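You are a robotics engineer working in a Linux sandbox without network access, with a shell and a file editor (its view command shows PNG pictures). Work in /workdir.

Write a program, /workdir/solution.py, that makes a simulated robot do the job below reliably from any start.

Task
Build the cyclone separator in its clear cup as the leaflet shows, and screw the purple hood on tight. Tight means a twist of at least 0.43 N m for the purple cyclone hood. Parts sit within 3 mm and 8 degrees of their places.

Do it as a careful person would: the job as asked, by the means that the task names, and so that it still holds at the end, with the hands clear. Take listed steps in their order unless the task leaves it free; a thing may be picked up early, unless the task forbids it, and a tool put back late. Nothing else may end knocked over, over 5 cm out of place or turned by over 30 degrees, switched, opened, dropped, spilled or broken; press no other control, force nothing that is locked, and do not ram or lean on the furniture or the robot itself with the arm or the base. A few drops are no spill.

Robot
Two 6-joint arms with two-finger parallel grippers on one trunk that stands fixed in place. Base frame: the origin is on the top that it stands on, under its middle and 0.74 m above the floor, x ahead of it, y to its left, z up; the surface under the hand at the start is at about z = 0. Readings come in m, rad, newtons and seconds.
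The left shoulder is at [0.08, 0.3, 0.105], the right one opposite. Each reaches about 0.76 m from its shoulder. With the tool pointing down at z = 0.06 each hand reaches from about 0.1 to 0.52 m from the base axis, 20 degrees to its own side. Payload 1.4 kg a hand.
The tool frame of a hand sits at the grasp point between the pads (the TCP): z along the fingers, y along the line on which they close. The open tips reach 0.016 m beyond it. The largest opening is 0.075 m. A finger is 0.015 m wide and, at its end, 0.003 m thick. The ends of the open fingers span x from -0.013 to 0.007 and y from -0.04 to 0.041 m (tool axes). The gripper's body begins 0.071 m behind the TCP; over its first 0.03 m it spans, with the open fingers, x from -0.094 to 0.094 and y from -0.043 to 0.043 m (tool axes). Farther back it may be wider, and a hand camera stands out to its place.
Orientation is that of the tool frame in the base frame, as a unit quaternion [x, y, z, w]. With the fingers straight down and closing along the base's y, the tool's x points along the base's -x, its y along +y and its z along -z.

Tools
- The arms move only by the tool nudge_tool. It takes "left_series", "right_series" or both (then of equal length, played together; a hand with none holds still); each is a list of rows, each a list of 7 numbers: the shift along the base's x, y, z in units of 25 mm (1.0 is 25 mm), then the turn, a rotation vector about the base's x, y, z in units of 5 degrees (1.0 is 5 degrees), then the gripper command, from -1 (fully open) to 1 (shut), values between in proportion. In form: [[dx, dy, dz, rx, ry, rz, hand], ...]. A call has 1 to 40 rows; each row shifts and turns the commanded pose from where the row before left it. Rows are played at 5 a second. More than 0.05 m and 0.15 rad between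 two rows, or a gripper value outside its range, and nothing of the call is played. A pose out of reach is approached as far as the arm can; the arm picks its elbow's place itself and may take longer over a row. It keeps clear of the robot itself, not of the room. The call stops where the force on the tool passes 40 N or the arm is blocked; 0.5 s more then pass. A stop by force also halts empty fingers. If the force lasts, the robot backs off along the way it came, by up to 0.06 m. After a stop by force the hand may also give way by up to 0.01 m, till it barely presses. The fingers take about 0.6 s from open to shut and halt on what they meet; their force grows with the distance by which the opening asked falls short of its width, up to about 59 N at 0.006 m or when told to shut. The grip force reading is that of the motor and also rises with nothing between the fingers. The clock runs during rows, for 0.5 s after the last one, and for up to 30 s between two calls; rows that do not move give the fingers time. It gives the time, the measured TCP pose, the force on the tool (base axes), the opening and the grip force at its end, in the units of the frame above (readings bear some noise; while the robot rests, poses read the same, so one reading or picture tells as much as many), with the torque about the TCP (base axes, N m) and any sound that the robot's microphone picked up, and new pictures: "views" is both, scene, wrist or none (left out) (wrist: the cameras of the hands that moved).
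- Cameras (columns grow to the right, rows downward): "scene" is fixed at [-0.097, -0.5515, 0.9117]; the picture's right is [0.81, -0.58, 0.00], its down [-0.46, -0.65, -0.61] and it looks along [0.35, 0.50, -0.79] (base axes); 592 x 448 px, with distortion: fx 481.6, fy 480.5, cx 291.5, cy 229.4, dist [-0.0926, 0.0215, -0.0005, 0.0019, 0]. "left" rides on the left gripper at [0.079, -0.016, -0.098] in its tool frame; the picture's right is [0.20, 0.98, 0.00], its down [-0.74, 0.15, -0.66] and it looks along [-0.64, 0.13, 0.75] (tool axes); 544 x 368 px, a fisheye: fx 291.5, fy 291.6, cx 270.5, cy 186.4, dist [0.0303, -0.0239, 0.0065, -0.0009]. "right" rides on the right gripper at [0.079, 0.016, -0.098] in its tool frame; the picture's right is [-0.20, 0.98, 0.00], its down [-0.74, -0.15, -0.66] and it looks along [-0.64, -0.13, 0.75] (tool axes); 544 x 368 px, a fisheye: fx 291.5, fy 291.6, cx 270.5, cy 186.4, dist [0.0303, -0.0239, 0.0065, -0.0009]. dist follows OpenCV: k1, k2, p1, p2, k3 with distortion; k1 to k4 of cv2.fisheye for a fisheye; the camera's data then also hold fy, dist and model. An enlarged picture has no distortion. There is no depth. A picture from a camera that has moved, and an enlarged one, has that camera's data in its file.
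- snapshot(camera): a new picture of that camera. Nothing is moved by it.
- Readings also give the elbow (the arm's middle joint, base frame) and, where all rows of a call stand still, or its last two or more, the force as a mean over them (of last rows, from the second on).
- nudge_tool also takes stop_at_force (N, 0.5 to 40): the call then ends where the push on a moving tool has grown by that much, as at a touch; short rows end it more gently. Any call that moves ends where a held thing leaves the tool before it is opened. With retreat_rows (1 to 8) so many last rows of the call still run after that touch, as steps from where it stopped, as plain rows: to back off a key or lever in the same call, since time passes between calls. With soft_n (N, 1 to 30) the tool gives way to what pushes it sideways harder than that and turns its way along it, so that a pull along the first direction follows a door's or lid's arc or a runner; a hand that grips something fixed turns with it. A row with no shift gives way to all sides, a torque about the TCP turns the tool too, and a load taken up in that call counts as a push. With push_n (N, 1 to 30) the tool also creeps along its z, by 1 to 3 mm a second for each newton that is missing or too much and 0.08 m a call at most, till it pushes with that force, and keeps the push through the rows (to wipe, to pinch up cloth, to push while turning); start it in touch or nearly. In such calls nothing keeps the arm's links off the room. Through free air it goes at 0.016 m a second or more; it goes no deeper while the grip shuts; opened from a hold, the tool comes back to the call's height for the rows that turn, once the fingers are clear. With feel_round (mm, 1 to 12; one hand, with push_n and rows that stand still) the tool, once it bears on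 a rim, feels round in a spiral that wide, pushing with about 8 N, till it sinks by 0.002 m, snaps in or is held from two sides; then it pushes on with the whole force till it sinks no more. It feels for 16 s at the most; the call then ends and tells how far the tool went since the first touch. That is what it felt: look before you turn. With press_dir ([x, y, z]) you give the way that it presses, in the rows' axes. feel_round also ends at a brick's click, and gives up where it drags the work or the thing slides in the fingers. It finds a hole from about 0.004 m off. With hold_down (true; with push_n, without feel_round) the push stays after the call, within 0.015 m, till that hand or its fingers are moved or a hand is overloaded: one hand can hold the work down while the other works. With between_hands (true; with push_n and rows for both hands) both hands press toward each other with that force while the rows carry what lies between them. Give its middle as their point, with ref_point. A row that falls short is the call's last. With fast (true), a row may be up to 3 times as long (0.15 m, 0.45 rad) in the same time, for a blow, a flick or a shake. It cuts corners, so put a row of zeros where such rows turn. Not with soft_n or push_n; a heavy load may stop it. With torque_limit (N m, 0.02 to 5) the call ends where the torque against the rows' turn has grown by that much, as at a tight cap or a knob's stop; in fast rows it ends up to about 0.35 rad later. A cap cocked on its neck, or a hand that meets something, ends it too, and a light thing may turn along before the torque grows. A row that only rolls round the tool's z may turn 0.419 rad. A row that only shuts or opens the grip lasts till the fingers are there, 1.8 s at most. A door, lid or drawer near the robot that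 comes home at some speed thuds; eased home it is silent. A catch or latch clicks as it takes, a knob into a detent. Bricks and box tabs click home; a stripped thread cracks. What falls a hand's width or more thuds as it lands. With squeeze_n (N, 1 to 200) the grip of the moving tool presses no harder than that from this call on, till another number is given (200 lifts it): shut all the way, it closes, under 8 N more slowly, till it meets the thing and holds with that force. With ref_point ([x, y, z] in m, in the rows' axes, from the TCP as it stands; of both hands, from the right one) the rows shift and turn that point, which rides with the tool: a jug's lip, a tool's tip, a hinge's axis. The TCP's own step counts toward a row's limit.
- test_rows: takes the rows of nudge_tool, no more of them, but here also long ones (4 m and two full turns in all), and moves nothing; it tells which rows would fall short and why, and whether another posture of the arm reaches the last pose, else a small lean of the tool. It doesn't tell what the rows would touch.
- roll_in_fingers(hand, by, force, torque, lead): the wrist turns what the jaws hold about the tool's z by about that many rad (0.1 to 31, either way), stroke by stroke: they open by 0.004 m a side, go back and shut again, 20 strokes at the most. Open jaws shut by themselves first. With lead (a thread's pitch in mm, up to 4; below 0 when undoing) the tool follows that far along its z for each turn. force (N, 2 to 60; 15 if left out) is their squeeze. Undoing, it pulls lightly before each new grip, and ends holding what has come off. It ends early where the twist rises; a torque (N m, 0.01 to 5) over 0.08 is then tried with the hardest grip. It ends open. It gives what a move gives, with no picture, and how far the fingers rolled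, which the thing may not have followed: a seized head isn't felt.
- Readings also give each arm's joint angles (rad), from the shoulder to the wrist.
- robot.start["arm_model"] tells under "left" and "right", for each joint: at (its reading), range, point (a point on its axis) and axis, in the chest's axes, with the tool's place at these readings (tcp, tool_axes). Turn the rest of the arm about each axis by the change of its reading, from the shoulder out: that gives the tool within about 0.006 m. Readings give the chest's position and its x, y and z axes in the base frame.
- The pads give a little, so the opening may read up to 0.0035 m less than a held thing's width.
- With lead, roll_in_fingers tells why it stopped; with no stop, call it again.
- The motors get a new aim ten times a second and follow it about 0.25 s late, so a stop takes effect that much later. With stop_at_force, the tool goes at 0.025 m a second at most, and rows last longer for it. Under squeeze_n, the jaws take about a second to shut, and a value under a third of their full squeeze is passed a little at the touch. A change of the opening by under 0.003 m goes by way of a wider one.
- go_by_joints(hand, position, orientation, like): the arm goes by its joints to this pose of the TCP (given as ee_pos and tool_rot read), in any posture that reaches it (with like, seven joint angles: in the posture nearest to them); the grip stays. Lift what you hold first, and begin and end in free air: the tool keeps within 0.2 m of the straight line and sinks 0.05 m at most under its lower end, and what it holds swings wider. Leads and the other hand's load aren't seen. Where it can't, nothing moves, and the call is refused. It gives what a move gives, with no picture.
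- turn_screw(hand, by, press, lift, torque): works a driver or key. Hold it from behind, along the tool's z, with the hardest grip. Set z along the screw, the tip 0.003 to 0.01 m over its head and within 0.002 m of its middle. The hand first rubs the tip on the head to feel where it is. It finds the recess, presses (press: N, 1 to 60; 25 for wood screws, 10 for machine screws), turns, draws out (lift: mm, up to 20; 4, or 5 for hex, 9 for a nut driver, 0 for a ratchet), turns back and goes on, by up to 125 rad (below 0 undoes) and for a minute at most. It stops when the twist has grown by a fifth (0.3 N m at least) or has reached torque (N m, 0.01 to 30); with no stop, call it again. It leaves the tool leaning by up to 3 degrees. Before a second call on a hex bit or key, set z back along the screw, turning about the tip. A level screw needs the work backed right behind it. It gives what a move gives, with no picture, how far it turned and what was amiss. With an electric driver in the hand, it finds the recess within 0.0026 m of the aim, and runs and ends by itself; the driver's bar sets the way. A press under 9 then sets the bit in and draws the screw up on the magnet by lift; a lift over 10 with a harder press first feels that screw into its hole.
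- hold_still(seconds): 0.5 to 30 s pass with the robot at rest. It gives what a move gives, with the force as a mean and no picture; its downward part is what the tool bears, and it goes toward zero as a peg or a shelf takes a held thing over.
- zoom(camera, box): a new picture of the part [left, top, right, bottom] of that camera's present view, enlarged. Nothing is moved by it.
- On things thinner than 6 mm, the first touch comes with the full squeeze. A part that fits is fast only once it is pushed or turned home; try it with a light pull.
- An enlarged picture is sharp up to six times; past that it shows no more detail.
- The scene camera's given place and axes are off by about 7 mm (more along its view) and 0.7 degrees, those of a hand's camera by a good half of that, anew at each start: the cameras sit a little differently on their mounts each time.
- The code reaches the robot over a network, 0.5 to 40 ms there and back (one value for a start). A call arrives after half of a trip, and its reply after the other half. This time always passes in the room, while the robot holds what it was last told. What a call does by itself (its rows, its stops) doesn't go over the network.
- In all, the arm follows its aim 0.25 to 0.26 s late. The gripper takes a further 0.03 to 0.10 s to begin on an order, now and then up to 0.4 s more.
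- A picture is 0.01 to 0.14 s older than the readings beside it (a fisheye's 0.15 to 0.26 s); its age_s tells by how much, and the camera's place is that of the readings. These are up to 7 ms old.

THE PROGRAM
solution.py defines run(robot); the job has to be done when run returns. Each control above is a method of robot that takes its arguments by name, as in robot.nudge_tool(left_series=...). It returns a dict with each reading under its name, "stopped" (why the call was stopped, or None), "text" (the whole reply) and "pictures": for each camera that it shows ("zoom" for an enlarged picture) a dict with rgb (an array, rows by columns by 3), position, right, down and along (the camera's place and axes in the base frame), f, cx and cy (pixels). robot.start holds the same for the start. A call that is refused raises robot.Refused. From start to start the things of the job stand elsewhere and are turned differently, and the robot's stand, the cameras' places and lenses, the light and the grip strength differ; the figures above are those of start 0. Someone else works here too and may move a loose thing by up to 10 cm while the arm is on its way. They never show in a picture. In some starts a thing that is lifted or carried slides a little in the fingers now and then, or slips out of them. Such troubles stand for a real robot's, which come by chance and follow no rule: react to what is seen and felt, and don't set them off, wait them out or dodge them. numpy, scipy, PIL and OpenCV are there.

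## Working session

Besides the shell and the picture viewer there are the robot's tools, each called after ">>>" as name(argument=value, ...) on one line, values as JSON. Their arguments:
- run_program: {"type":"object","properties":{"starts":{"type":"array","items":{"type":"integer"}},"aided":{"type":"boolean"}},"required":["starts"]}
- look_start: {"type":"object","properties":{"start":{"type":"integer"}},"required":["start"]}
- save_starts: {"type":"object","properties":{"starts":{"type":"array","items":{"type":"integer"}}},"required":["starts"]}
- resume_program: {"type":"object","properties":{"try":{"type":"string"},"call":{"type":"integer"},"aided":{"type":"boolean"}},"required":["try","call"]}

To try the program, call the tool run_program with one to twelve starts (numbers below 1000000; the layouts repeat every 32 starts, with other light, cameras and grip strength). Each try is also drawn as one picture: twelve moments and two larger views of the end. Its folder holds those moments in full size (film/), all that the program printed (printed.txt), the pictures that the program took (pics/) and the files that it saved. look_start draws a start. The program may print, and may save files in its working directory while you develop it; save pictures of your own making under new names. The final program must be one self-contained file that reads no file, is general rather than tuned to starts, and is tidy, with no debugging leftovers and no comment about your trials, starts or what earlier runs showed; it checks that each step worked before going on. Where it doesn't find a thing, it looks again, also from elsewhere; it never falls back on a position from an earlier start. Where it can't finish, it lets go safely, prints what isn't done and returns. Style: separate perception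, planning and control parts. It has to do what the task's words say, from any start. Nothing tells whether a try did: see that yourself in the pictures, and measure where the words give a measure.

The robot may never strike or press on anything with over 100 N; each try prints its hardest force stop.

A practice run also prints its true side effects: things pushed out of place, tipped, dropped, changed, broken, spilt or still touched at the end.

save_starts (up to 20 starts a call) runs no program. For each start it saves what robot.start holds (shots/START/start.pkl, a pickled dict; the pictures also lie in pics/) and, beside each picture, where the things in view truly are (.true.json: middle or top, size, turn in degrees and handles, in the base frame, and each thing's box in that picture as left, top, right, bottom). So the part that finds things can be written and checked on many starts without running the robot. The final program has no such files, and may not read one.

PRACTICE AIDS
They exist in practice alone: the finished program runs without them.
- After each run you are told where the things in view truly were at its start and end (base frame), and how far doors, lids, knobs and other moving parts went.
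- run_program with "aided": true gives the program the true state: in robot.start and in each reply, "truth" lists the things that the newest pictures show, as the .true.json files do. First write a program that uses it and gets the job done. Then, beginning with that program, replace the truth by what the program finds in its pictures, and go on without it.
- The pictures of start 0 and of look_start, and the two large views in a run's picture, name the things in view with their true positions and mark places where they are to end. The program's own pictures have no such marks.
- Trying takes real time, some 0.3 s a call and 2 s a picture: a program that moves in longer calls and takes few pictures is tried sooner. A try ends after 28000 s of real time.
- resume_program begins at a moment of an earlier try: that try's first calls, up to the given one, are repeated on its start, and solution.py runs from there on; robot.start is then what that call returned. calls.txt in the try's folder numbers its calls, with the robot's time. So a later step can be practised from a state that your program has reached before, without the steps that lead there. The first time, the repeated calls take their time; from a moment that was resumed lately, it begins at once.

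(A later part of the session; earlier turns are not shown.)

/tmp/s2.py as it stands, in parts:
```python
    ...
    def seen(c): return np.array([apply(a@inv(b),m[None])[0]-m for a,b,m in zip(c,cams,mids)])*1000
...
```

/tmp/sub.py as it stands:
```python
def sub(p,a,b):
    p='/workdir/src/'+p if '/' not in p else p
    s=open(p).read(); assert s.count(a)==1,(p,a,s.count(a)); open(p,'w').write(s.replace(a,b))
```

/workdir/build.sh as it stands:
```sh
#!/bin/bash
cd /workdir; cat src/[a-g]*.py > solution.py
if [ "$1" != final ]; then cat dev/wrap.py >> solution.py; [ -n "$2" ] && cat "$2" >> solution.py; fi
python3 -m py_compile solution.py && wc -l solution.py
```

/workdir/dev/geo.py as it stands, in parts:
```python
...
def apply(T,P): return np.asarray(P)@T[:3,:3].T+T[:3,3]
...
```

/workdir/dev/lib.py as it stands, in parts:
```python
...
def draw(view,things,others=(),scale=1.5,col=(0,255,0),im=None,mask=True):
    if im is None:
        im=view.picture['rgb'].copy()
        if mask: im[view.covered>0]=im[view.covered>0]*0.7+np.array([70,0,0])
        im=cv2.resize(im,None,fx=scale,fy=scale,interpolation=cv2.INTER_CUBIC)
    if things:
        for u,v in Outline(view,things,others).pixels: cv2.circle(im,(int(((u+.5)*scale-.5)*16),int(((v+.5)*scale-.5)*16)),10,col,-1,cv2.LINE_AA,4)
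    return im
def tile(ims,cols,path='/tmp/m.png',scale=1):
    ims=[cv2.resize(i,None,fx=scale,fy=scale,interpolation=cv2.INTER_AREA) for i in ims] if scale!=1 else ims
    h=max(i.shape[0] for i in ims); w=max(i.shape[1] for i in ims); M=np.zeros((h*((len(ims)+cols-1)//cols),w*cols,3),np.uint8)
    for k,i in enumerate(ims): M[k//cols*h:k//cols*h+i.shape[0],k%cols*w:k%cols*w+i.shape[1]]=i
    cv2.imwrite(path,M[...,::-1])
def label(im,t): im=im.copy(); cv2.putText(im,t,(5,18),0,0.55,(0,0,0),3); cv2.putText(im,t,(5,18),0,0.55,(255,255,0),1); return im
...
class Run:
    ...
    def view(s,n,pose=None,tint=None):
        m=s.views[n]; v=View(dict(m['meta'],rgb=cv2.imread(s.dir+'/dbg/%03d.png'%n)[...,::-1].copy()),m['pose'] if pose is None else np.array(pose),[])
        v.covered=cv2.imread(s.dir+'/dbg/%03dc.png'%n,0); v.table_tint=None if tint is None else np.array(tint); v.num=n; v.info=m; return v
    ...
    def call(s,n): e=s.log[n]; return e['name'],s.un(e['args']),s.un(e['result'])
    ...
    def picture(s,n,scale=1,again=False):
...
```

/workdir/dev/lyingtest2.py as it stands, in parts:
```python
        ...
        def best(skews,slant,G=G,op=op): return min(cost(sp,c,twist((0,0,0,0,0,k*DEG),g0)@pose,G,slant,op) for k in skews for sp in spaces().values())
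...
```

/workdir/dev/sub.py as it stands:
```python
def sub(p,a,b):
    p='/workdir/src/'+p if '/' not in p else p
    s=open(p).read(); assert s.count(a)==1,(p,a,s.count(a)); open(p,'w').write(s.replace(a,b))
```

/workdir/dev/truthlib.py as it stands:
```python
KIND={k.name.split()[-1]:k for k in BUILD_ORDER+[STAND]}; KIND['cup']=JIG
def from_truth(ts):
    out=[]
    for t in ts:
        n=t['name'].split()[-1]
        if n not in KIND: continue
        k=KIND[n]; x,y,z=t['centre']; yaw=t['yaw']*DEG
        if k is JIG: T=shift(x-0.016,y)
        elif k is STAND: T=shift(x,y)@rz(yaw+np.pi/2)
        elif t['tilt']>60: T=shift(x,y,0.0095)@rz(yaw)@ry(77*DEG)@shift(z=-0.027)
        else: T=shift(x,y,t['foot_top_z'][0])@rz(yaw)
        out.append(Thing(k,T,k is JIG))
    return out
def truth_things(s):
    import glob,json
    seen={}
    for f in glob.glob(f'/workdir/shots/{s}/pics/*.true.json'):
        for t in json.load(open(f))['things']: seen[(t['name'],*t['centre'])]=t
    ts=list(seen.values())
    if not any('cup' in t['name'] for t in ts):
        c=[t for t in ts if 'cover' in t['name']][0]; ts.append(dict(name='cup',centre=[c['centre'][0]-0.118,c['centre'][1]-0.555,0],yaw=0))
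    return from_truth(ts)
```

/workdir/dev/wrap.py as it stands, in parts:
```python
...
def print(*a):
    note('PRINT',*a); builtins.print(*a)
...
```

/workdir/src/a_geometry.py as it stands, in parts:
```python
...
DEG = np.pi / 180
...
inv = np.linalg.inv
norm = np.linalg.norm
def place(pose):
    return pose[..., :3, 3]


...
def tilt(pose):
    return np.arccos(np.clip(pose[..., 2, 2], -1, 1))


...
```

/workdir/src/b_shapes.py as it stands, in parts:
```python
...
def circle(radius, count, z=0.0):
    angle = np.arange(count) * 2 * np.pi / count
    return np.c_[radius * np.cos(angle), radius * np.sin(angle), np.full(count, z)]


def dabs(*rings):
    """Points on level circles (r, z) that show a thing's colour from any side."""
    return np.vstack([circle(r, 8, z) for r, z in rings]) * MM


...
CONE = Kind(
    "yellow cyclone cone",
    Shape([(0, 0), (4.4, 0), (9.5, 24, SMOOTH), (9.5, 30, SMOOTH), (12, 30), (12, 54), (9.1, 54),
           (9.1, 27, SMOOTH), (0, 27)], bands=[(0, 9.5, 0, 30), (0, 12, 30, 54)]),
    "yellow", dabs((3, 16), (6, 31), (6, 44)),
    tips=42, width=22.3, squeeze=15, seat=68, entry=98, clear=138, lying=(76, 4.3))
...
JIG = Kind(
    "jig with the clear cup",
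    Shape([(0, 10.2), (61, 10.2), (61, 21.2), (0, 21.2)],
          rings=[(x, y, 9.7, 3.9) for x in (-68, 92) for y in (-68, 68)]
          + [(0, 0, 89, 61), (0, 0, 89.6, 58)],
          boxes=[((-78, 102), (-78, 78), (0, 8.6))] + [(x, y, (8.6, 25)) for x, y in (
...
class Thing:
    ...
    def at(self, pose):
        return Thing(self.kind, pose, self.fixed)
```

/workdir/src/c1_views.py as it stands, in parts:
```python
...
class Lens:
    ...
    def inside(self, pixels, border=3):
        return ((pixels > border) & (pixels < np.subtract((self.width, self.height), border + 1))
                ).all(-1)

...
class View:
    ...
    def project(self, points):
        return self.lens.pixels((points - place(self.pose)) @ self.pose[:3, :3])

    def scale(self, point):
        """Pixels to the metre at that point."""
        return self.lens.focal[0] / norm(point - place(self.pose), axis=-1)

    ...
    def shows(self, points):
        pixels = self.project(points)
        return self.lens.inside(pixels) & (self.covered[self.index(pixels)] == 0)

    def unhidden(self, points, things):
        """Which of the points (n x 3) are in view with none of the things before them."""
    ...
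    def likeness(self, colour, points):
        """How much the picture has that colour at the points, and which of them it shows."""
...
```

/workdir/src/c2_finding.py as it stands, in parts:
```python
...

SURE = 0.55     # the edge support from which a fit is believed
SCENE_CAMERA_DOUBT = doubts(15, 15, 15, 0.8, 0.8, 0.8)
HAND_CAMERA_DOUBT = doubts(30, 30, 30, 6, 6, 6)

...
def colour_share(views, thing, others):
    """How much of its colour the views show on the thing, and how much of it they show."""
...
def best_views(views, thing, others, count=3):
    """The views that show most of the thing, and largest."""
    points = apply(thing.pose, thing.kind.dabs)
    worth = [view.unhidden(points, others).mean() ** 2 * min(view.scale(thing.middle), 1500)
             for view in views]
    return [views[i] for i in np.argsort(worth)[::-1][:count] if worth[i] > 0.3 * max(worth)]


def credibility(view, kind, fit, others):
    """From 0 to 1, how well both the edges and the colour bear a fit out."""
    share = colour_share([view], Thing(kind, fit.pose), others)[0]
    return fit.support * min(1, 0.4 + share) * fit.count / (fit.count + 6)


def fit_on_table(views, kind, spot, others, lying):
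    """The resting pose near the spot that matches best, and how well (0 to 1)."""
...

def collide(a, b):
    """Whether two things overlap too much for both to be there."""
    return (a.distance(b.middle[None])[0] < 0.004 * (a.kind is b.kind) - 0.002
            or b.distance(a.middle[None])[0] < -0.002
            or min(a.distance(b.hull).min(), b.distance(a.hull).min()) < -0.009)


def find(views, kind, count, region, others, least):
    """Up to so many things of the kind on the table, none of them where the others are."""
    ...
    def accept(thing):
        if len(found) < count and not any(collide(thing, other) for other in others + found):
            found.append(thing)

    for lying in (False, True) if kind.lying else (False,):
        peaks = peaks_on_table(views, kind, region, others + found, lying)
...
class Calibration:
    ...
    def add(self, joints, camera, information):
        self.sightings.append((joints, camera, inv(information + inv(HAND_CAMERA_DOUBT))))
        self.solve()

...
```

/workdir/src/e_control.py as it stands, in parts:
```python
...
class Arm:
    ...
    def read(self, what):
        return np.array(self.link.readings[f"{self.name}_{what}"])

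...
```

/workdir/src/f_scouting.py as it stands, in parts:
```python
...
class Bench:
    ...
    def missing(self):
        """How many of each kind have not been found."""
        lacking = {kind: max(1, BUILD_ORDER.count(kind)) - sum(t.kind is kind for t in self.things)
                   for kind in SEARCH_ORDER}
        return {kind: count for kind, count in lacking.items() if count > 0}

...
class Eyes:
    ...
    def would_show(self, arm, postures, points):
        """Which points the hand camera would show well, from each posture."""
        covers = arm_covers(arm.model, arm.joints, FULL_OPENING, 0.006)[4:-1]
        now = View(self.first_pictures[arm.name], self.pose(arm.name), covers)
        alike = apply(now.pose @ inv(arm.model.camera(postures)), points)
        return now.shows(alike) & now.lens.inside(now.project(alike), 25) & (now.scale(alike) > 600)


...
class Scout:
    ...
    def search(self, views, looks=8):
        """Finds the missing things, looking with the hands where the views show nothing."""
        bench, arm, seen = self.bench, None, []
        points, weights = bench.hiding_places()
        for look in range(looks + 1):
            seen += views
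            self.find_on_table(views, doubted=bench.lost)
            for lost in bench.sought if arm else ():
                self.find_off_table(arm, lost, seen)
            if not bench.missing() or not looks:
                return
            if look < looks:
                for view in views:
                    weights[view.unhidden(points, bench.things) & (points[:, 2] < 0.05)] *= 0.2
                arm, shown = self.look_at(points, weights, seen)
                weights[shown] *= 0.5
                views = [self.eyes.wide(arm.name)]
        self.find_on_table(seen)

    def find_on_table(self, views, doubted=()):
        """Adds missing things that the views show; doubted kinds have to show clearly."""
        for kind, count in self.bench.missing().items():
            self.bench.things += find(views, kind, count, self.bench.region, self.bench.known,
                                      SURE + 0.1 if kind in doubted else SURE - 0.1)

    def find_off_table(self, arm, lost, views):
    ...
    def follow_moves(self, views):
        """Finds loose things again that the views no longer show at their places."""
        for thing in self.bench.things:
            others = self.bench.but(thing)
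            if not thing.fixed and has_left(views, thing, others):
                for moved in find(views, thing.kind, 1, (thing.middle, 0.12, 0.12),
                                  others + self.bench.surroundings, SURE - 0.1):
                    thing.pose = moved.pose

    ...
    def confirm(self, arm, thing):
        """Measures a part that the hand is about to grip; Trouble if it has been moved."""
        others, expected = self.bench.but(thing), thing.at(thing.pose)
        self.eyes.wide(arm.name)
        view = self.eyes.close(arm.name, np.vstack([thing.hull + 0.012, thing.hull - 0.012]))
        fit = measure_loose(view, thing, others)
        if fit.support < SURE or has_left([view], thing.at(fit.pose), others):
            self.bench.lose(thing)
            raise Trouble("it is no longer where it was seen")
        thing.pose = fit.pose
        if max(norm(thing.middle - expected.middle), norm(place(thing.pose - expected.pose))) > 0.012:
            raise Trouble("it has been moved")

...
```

```bash
cd /workdir; python3 - <<'E'
exec(open('/workdir/dev/lib.py').read())
ims=[]
for r,n in (('30.129',282),('30.132',350),('30.132',382),('30.137',407)):
    R=Run(r); name,a,fit=R.call(n); v=a[0]; th=a[1].at(fit.pose)
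    print(colour_share([v],th,a[2]),credibility(v,CONE,fit,a[2]),v.unhidden(apply(th.pose,CONE.dabs),a[2]).astype(int), v.likeness('yellow',apply(th.pose,CONE.dabs))[0].round(1))
    im=R.picture(n,0.8)
    for p in v.project(apply(th.pose,CONE.dabs))*0.8: cv2.circle(im,tuple(map(int,p)),2,(255,0,255),-1)
    ims.append(im)
tile(ims,4)
E
cat dev/cred.py
```

```text
(np.float64(0.0), np.float64(0.0)) 0.3026463550890359 [0 0 0 0 0 0 0 0 0 0 0 0 0 0 0 0 0 0 0 0 0 0 0 0] [0. 0. 0. 0. 0. 0. 0. 0. 0. 0. 0. 0. 0. 0. 0. 0. 0. 0. 0. 0. 0. 0. 0. 0.]
(np.float64(0.0), np.float64(0.0)) 0.3073707461698477 [0 0 0 0 0 0 0 0 0 0 0 0 0 0 0 0 0 0 0 0 0 0 0 0] [0.  0.  0.  0.  0.  0.  0.  0.  1.  1.  1.  0.9 1.  0.9 1.  1.  1.  1.  1.  1.  1.  1.  1.  1. ]
(np.float64(0.00019770402174729566), np.float64(0.125)) 0.300259539707712 [0 0 0 0 0 0 0 0 0 0 0 0 0 0 0 0 0 0 0 1 1 1 0 0] [0. 0. 0. 0. 0. 0. 0. 0. 0. 0. 0. 0. 0. 0. 0. 0. 0. 0. 0. 0. 0. 0. 0. 0.]
(np.float64(0.18448989424440596), np.float64(1.0)) 0.4789692539731349 [1 1 1 1 1 1 1 1 1 1 1 1 1 1 1 1 1 1 1 1 1 1 1 1] [0.1 0.  0.  0.  0.  0.  0.4 0.1 0.2 0.1 0.2 0.1 0.6 0.4 0.1 0.2 0.7 0.9 0.1 0.1 0.1 0.5 0.1 0.4]
exec(open('/workdir/dev/lib.py').read())
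from collections import defaultdict
P=defaultdict(list); N=defaultdict(list)
for d in [d for n in sys.argv[1:] for d in sorted(glob.glob('/workdir/runs/%03d_start*'%int(n)))]:
    rn='%d.%s'%(int(d.split('/')[-1][:3]),d.split('start')[-1]); R=Run(rn); L=R.log
    for i,e in enumerate(L):
        if e['name']!='measure_seated' or L[i-1]['name']!='measure_assembly': continue
        (_,a2,r2),(_,a,r)=R.call(i-1),R.call(i); k=a[1].kind; v=a[0][0]
        if rn=='29.98' and len(a2[1])>=10: continue
        f=measure_seated(*a); c=credibility(v,k,f,a[2]); err=inv(a[1].pose)@f.pose
        P[k.name].append((f.support,c,norm(a[1].at(f.pose).middle[:2]-a[1].middle[:2])*1000,norm(place(err)[:2])*1000,place(err)[2]*1000,tilt(err)/DEG))
        if c<0.55 or norm(place(err)[:2])>0.003: print(rn,i,k.name,np.round(P[k.name][-1],2))
        n=len(a2[1])
        if n<len(BUILD_ORDER) and BUILD_ORDER[n] is not CONE:
            k2=BUILD_ORDER[n]; t=Thing(k2,r2.motion@levelled(R.jig@rz(np.pi/2),k2.seat*MM)); o=a[2]+[a[1].at(f.pose)]
            g=measure_seated([v],t,o); N[k2.name].append((g.support,credibility(v,k2,g,o)))
for k,v in P.items():
    v=np.array(v); print('%-24s n%d sup min %.2f cred min %.2f med %.2f | mid p50/p95/max'%(k,len(v),v[:,0].min(),v[:,1].min(),np.median(v[:,1])),np.percentile(v[:,2],(50,95,100)).round(1),'foot',np.percentile(v[:,3],(50,95,100)).round(1),'z',np.percentile(v[:,4],(0,50,100)).round(1),'tilt',np.percentile(v[:,5],(50,95,100)).round(1),'| empty max',np.max(N[k],0).round(2) if N[k] else '')
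```

View /tmp/m.png

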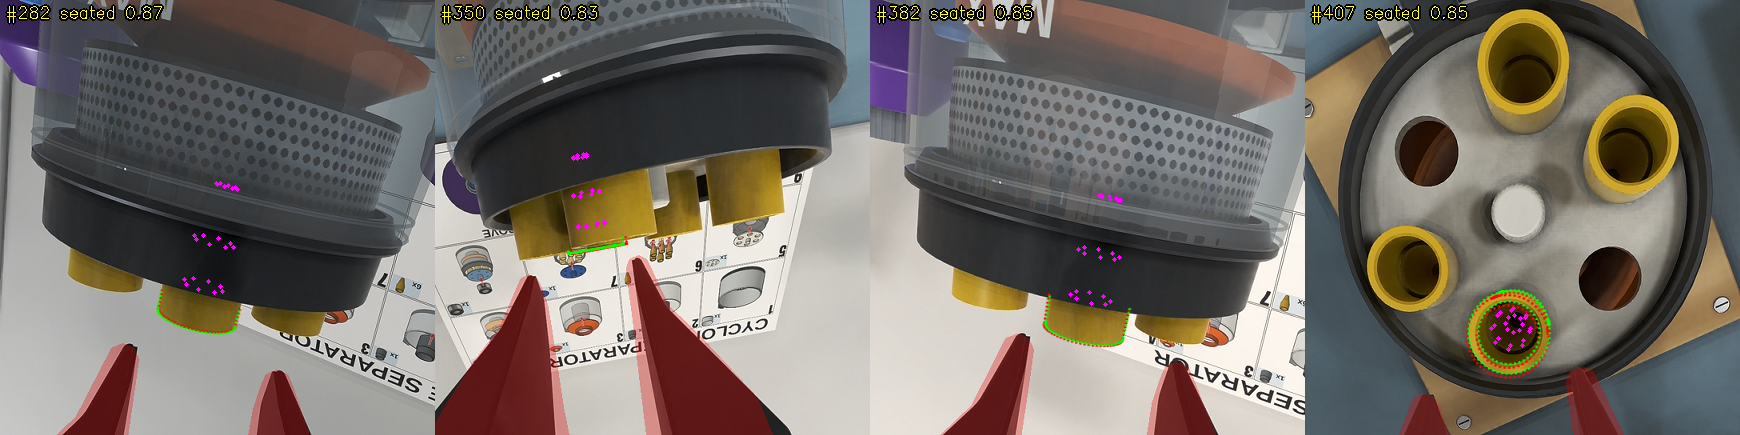

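```bash
cd /workdir; ls dev; python3 - <<'E'
exec(open('dev/sub.py').read())
sub('b_shapes.py','dabs((3, 16), (6, 31), (6, 44))','dabs((3, 16), (6, 31), (6, 43), (10, 52))')
E
cat > /tmp/t1.py <<'E'
exec(open('/workdir/dev/lib.py').read())
for r,n in (('30.129',282),('30.132',350),('30.132',382),('30.137',407)):
    R=Run(r); name,a,fit=R.call(n); print(credibility(a[0],CONE,fit,a[2]))
# the first search for cones in each run, again
for d in sorted(glob.glob('/workdir/runs/030_start*')):
    R=Run('30.'+d.split('start')[-1])
    for i,e in enumerate(R.log[:60]):
        if e['name']=='find':
            nm,a,r=R.call(i)
            if a[1] is CONE:
                r2=find(*a); print(d[-3:],len(r),len(r2),[round(min(norm(x.middle-y.middle) for y in r)*1000,1) for x in r2]); break
E
python3 /tmp/t1.py
```

```text
base.py
bias.py
bias2.py
bias3.py
bias4.py
bias5.py
bundle.py
cal0.py
cam.py
cred.py
digest.py
dims.py
drop.py
drop_stats.py
e1.py
e10.py
e11.py
e12.py
e13.py
e2.py
e3.py
e4.py
e5.py
e6.py
e7.py
e8.py
e9.py
exp_lib2.py
explore_lib.py
fallen.py
final.py
flip.py
geo.py
kin.py
lib.py
lyingtest.py
lyingtest2.py
model0.py
photo.py
plantest.py
probe.py
probefit.py
remeasure.py
sag.py
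shapes0.py
sub.py
truthlib.py
w.py
wrap.py
0.7046190699611855
0.5888131466908744
0.6989711631757282
0.6019443038298722
128 6 6 [np.float64(0.0), np.float64(0.0), np.float64(0.0), np.float64(0.0), np.float64(0.0), np.float64(223.4)]
129 6 6 [np.float64(0.0), np.float64(0.0), np.float64(0.0), np.float64(0.0), np.float64(0.3), np.float64(0.0)]
130 6 6 [np.float64(0.0), np.float64(0.0), np.float64(0.0), np.float64(0.0), np.float64(0.0), np.float64(0.0)]
131 6 6 [np.float64(0.0), np.float64(0.0), np.float64(0.0), np.float64(0.0), np.float64(0.0), np.float64(0.0)]
132 6 6 [np.float64(0.0), np.float64(0.0), np.float64(0.0), np.float64(0.0), np.float64(0.0), np.float64(0.0)]
133 6 6 [np.float64(0.0), np.float64(0.0), np.float64(0.0), np.float64(0.0), np.float64(0.0), np.float64(0.0)]
134 6 6 [np.float64(0.0), np.float64(0.0), np.float64(0.0), np.float64(0.5), np.float64(0.0), np.float64(0.0)]
137 6 6 [np.float64(0.1), np.float64(0.0), np.float64(0.0), np.float64(0.0), np.float64(0.0), np.float64(0.0)]
138 6 6 [np.float64(0.0), np.float64(0.0), np.float64(0.0), np.float64(0.0), np.float64(0.0), np.float64(0.0)]
140 6 6 [np.float64(0.8), np.float64(0.0), np.float64(0.4), np.float64(0.2), np.float64(0.0), np.float64(0.0)]
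141 6 6 [np.float64(0.0), np.float64(0.0), np.float64(0.0), np.float64(0.2), np.float64(0.0), np.float64(0.0)]
143 6 6 [np.float64(0.4), np.float64(0.0), np.float64(0.0), np.float64(0.0), np.float64(0.0), np.float64(0.0)]
```

```bash
cd /workdir; grep -A16 "== survey" runs/030_start128/notes.txt | cut -c1-120; grep PRINT runs/030_start128/notes.txt | cut -c1-130; cat > /tmp/t1.py <<'E'
exec(open('/workdir/dev/lib.py').read())
R=Run('30.128')
for i,e in enumerate(R.log[:60]):
    if e['name']=='find':
        nm,a,r=R.call(i)
        if a[1] is CONE:
            r2=find(*a); print([(x.middle*1000).round() for x in r],[(x.middle*1000).round() for x in r2])
            ims=[]
            for t in (r[-1],r2[-1]):
                print(fit_on_table(a[0],CONE,t.middle*(1,1,0),a[4],tilt(t.pose)>1)[0],tilt(t.pose)/DEG)
                for v in best_views(a[0],t,a[4]):
                    im=draw(v,[t],a[4],scale=2); px=v.project(t.middle)*2; ims.append(label(cv2.getRectSubPix(im,(300,300),tuple(map(float,px))),'v%d'%v.num))
            tile(ims,3); break
E
python3 /tmp/t1.py
```

```text
  71.8 == survey 141s real 145 base [10.9 6.8 0.0] true offset [11.7 7.8 0.0 0.0 0.0 -0.1]
         stand err[-0.8 -0.8 -0.5] tilt 0.1/0 yaw -0.3 true[282 -130 20]
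         hood err[1.1 -0.4 0.2] tilt 0.1/0 true[489 -269 53]
         skirt err[0.5 0.6 -0.5] tilt 0.1/0 true[258 349 14]
         disc err[1.4 0.8 -0.6] tilt 0.2/0 yaw -0.0 true[427 -100 18]
         cone err[0.7 1.1 -0.0] tilt 0.1/0 true[130 36 27]
         cone err[0.1 0.5 -0.0] tilt 0.1/0 true[76 -92 27]
         cone err[5.1 -16.7 0.1] tilt 0.2/0 true[172 -335 27]
         cone err[1.0 0.3 -0.0] tilt 0.1/0 true[445 20 27]
         cone err[0.5 0.0 0.0] tilt 0.1/0 true[346 -145 27]
         cone err[-0.1 -2.2 0.6] tilt 0.1/0 true[172 -335 27]
         deck err[1.7 2.0 0.0] tilt 0.1/0 yaw -0.2 true[455 441 10]
         shroud err[1.3 1.6 0.3] tilt 0.1/0 true[442 268 25]
         cartridge err[0.4 -0.8 0.1] tilt 0.1/0 true[301 -335 15]
         tube err[1.3 1.2 -0.5] tilt 0.2/0 true[443 103 34]
  71.8 == first_move 0s real 158 MOVE GREY DUST TUBE left cost 0.3 pitch 20 skew 0 final True[28 25 87 47 90 -4] to[304 
  83.3    l v0.20 at [439 122 107] err [0.9 -0.7 0.3 -0.3 -0.0 0.1] F [-1 0 -0] Mz -0.01 w 71.2
 176.1 PRINT The white cone deck: dropped on purpose.
 255.2 PRINT The yellow cyclone cone: it is no longer where it was seen.
 473.0 PRINT The small pleated cartridge: dropped on purpose.
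[array([142.,  45.,  27.]), array([ 88., -83.,  27.]), array([ 188., -344.,   27.]), array([458.,  28.,  27.]), array([ 358., -137.,   27.]), array([ 183., -329.,   28.])] [array([142.,  45.,  27.]), array([ 88., -83.,  27.]), array([ 188., -344.,   27.]), array([458.,  28.,  27.]), array([ 358., -137.,   27.]), array([228., 251.,  27.])]
0.6983668620194774 0.09120188701148907
0.2470627227038605 0.10675869878058782
```

View /tmp/m.png

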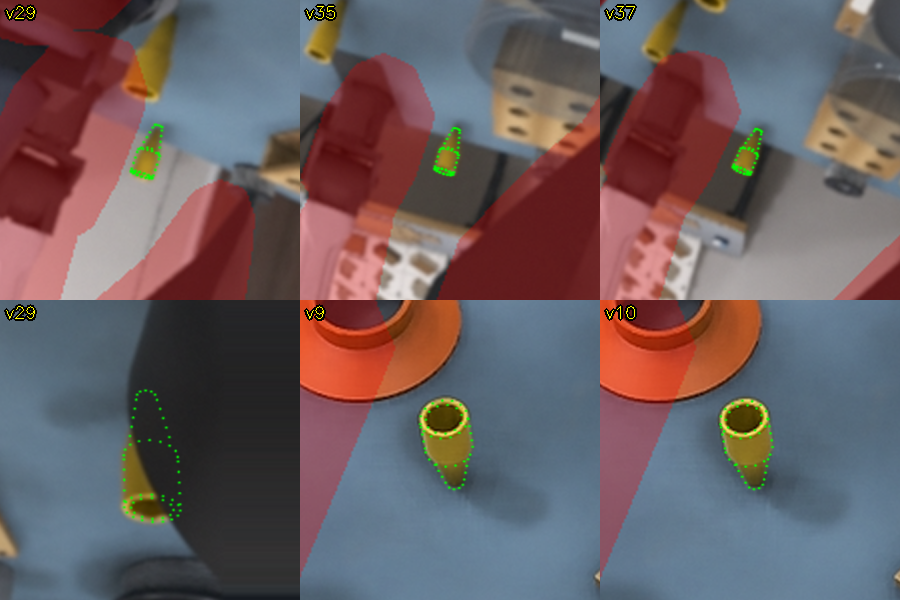

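```bash
cd /workdir; cat > /tmp/e3.py <<'E'
exec(open('dev/sub.py').read())
sub('c2_finding.py','''SURE = 0.55     # the edge support from which a fit is believed
''','''SURE = 0.55     # the edge support from which a fit is believed
DETAIL = 600    # pixels to the metre that a view needs for a thing to be found in it
''')
sub('c2_finding.py','''    worth = [view.unhidden(points, others).mean() ** 2 * min(view.scale(thing.middle), 1500)
''','''    views = [view for view in views if view.scale(thing.middle) > DETAIL]
    worth = [view.unhidden(points, others).mean() ** 2 * min(view.scale(thing.middle), 1500)
''')
sub('c2_finding.py','''        if len(found) < count and not any(collide(thing, other) for other in others + found):
''','''        if len(found) < count and not any(
                collide(thing, other) or (other.kind is kind and apart(thing, other) < 0.03)
                for other in others + found):
''')
sub('c2_finding.py','''def collide(a, b):''','''def apart(a, b):
    return norm(a.middle - b.middle)


def collide(a, b):''')
sub('f_scouting.py','''        return now.shows(alike) & now.lens.inside(now.project(alike), 25) & (now.scale(alike) > 600)
''','''        return (now.shows(alike) & now.lens.inside(now.project(alike), 25)
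                & (now.scale(alike) > 1.1 * DETAIL))
''')
sub('f_scouting.py','''                    weights[view.unhidden(points, bench.things) & (points[:, 2] < 0.05)] *= 0.2
''','''                    searched = view.unhidden(points, bench.things) & (view.scale(points) > DETAIL)
                    weights[searched & (points[:, 2] < 0.05)] *= 0.2
''')
sub('f_scouting.py','''        if max(norm(thing.middle - expected.middle), norm(place(thing.pose - expected.pose))) > 0.012:
''','''        if max(apart(thing, expected), norm(place(thing.pose - expected.pose))) > 0.012:
''')
E
python3 /tmp/e3.py; cat > /tmp/t1.py <<'E'
exec(open('/workdir/dev/lib.py').read())
for d in sorted(glob.glob('/workdir/runs/030_start*')):
    R=Run('30.'+d.split('start')[-1]); out=d[-3:]; T=None; seen=set()
    for i,e in enumerate(R.log[:60]):
        if e['name']=='find':
            nm,a,r=R.call(i)
            if a[1] in seen: continue
            seen.add(a[1]); r2=find(*a)
            if a[1] is JIG: out+=' jig %d/%d scale %.0f'%(len(r2),len(r),min(v.scale(r[0].middle) for v in a[0]) if r else 0); continue
            T=[t.at(R.jig@inv(R.true_jig)@t.pose) for t in truth_things(int(d[-3:])%32)]
            err=lambda rr:max([min([apart(x,y) for y in T if y.kind is x.kind]+[0.999])*1000 for x in rr]+[0])
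            if len(r2)!=a[2] or err(r2)>5 or err(r)>5: out+=' %s %d(was %d)/%d err %.0f (was %.0f)'%(a[1].name.split()[-1],len(r2),len(r),a[2],err(r2),err(r))
    print(out,flush=True)
E
time python3 /tmp/t1.py
```

```text
128 jig 1/1 scale 972 cone 5(was 6)/6 err 2 (was 17)
129 jig 1/1 scale 941
130 jig 1/1 scale 935
131 jig 1/1 scale 916 cartridge 1(was 1)/1 err 556 (was 6)
132 jig 1/1 scale 973
133 jig 1/1 scale 979
134 jig 1/1 scale 919 cone 5(was 6)/6 err 2 (was 2)
137 jig 1/1 scale 1049 cone 6(was 6)/6 err 87 (was 87)
138 jig 1/1 scale 1127 stand 1(was 1)/1 err 999 (was 999)
140 jig 1/1 scale 1055 stand 1(was 1)/1 err 999 (was 999)
141 jig 1/1 scale 1282 stand 1(was 1)/1 err 999 (was 999)
143 jig 1/1 scale 982
real	2m5.597s
user	2m2.657s
sys	0m1.817s
```

```bash
cd /workdir; cat > /tmp/t2.py <<'E'
exec(open('/workdir/dev/lib.py').read())
from collections import defaultdict
TP=defaultdict(list); FP=defaultdict(list)
_f=fit_on_table
for d in sorted(glob.glob('/workdir/runs/%s_start*'%sys.argv[1])):
    R=Run('%d.'%int(sys.argv[1])+d.split('start')[-1]); seen=set(); W=R.jig@inv(R.true_jig)
    tr={}
    for v in R.views[:60]:
        if v['clock']<85:
            for t in v['truth']: tr[(t['name'],*np.round(t['centre'],2))]=t
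    T=[t.at(W@t.pose) for t in from_truth(list(tr.values()))]
    for i,e in enumerate(R.log[:60]):
        if e['name']=='find':
            nm,a,r=R.call(i)
            if a[1] in seen or a[1] is JIG: continue
            seen.add(a[1]); k=a[1]; got=[]
            def fit_on_table(*b):
                r=_f(*b); got.append(r); return r
            r2=find(*a); best={}
            for s,p in got:
                if p is None: continue
                t=Thing(k,p); near=[j for j,y in enumerate(T) if y.kind is k and apart(t,y)<0.012]
                if near: best[near[0]]=max(best.get(near[0],0),s)
                elif s>0.4 and not any(collide(t,o) for o in a[4]): FP[k.name].append((round(s,2),d[-3:],round(min([apart(t,y) for y in T if y.kind is k]+[.999])*1000)))
            TP[k.name]+=[round(s,2) for s in best.values()]
for k in TP: print(k,[float(x) for x in sorted(TP[k])[:8]],'FP',[(float(a),b,c) for a,b,c in sorted(FP[k])[::-1][:5]])
E
python3 /tmp/t2.py 030 & python3 /tmp/t2.py 029 > /tmp/o29.txt; wait; cat /tmp/o29.txt
```

```text
cone stand [0.67, 0.69, 0.69, 0.69, 0.7, 0.71, 0.71, 0.71] FP [(0.56, '141', 35), (0.52, '130', 50)]
purple cyclone hood [0.7, 0.71, 0.72, 0.72, 0.76, 0.76, 0.77, 0.77] FP []
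orange dust skirt [0.73, 0.76, 0.76, 0.79, 0.79, 0.79, 0.8, 0.8] FP []
blue vortex disc [0.71, 0.72, 0.73, 0.74, 0.76, 0.76, 0.76, 0.76] FP []
yellow cyclone cone [0.68, 0.71, 0.71, 0.72, 0.73, 0.73, 0.73, 0.73] FP [(0.41, '132', 23)]
white cone deck [0.65, 0.65, 0.66, 0.67, 0.67, 0.68, 0.7, 0.71] FP []
mesh shroud [0.7, 0.7, 0.71, 0.71, 0.72, 0.72, 0.73, 0.74] FP []
small pleated cartridge [0.7, 0.73, 0.74, 0.74, 0.75, 0.75, 0.76, 0.77] FP [(0.57, '129', 514), (0.56, '131', 556), (0.56, '131', 552), (0.49, '140', 478), (0.48, '140', 479)]
grey dust tube [0.69, 0.7, 0.7, 0.7, 0.72, 0.73, 0.75, 0.75] FP []Traceback (most recent call last):
  File "/tmp/t2.py", line 19, in <module>
    r2=find(*a); best={}
TypeError: find() missing 1 required positional argument: 'least'
```

```bash
cd /workdir; cat > /tmp/e4.py <<'E'
exec(open('dev/sub.py').read())
sub('f_scouting.py','''            self.find_on_table(views, doubted=bench.lost)
''','''            self.find_on_table(views, SURE + 0.07)
''')
sub('f_scouting.py','''        self.find_on_table(seen)

    def find_on_table(self, views, doubted=()):
        """Adds missing things that the views show; doubted kinds have to show clearly."""
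        for kind, count in self.bench.missing().items():
            self.bench.things += find(views, kind, count, self.bench.region, self.bench.known,
                                      SURE + 0.1 if kind in doubted else SURE - 0.1)
''','''        self.find_on_table(seen, SURE - 0.1)

    def find_on_table(self, views, least):
        """Adds the missing things that the views show with at least that credibility."""
        bench = self.bench
        for kind, count in bench.missing().items():
            bench.things += find(views, kind, count, bench.region, bench.known, least)
''')
sub('f_scouting.py','''                                  others + self.bench.surroundings, SURE - 0.1):
''','''                                  others + self.bench.surroundings, SURE):
''')
E
python3 /tmp/e4.py; python3 dev/plantest.py 2 9 15 0 & python3 dev/plantest.py 13 14 4 1 ; wait; ./build.sh dev; cp -r src old/src_032
```

```text
L13 [ 292. -335.] r0 r1 r0 r7 r10 r11 screw right 17 8s
L2  [292. -85.] r1 l2 r1 r4 l7 r14 screw right 21 11s
L14 [292.  65.] l1 r1 l0 l1 r7 l9 screw left 21 11s
L9  [242. -85.] r0 r7 l0 r7 l7 cone:missing screw left 21 10s
L15 [292. -85.] r1 r1 l2 r0 l7 r7 cart:l5 screw right 21 10s
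L4  [292. -35.] r1 l0 l0 r7 l7 l15> l11 screw right 21 17s
L0  [292.  65.] r2 l1 r1 l1 l7 r12 screw left 21 10s
L1  [292.  65.] l0 r2 l0 r1 l8 r8 screw left 21 10s
2617 solution.py
```

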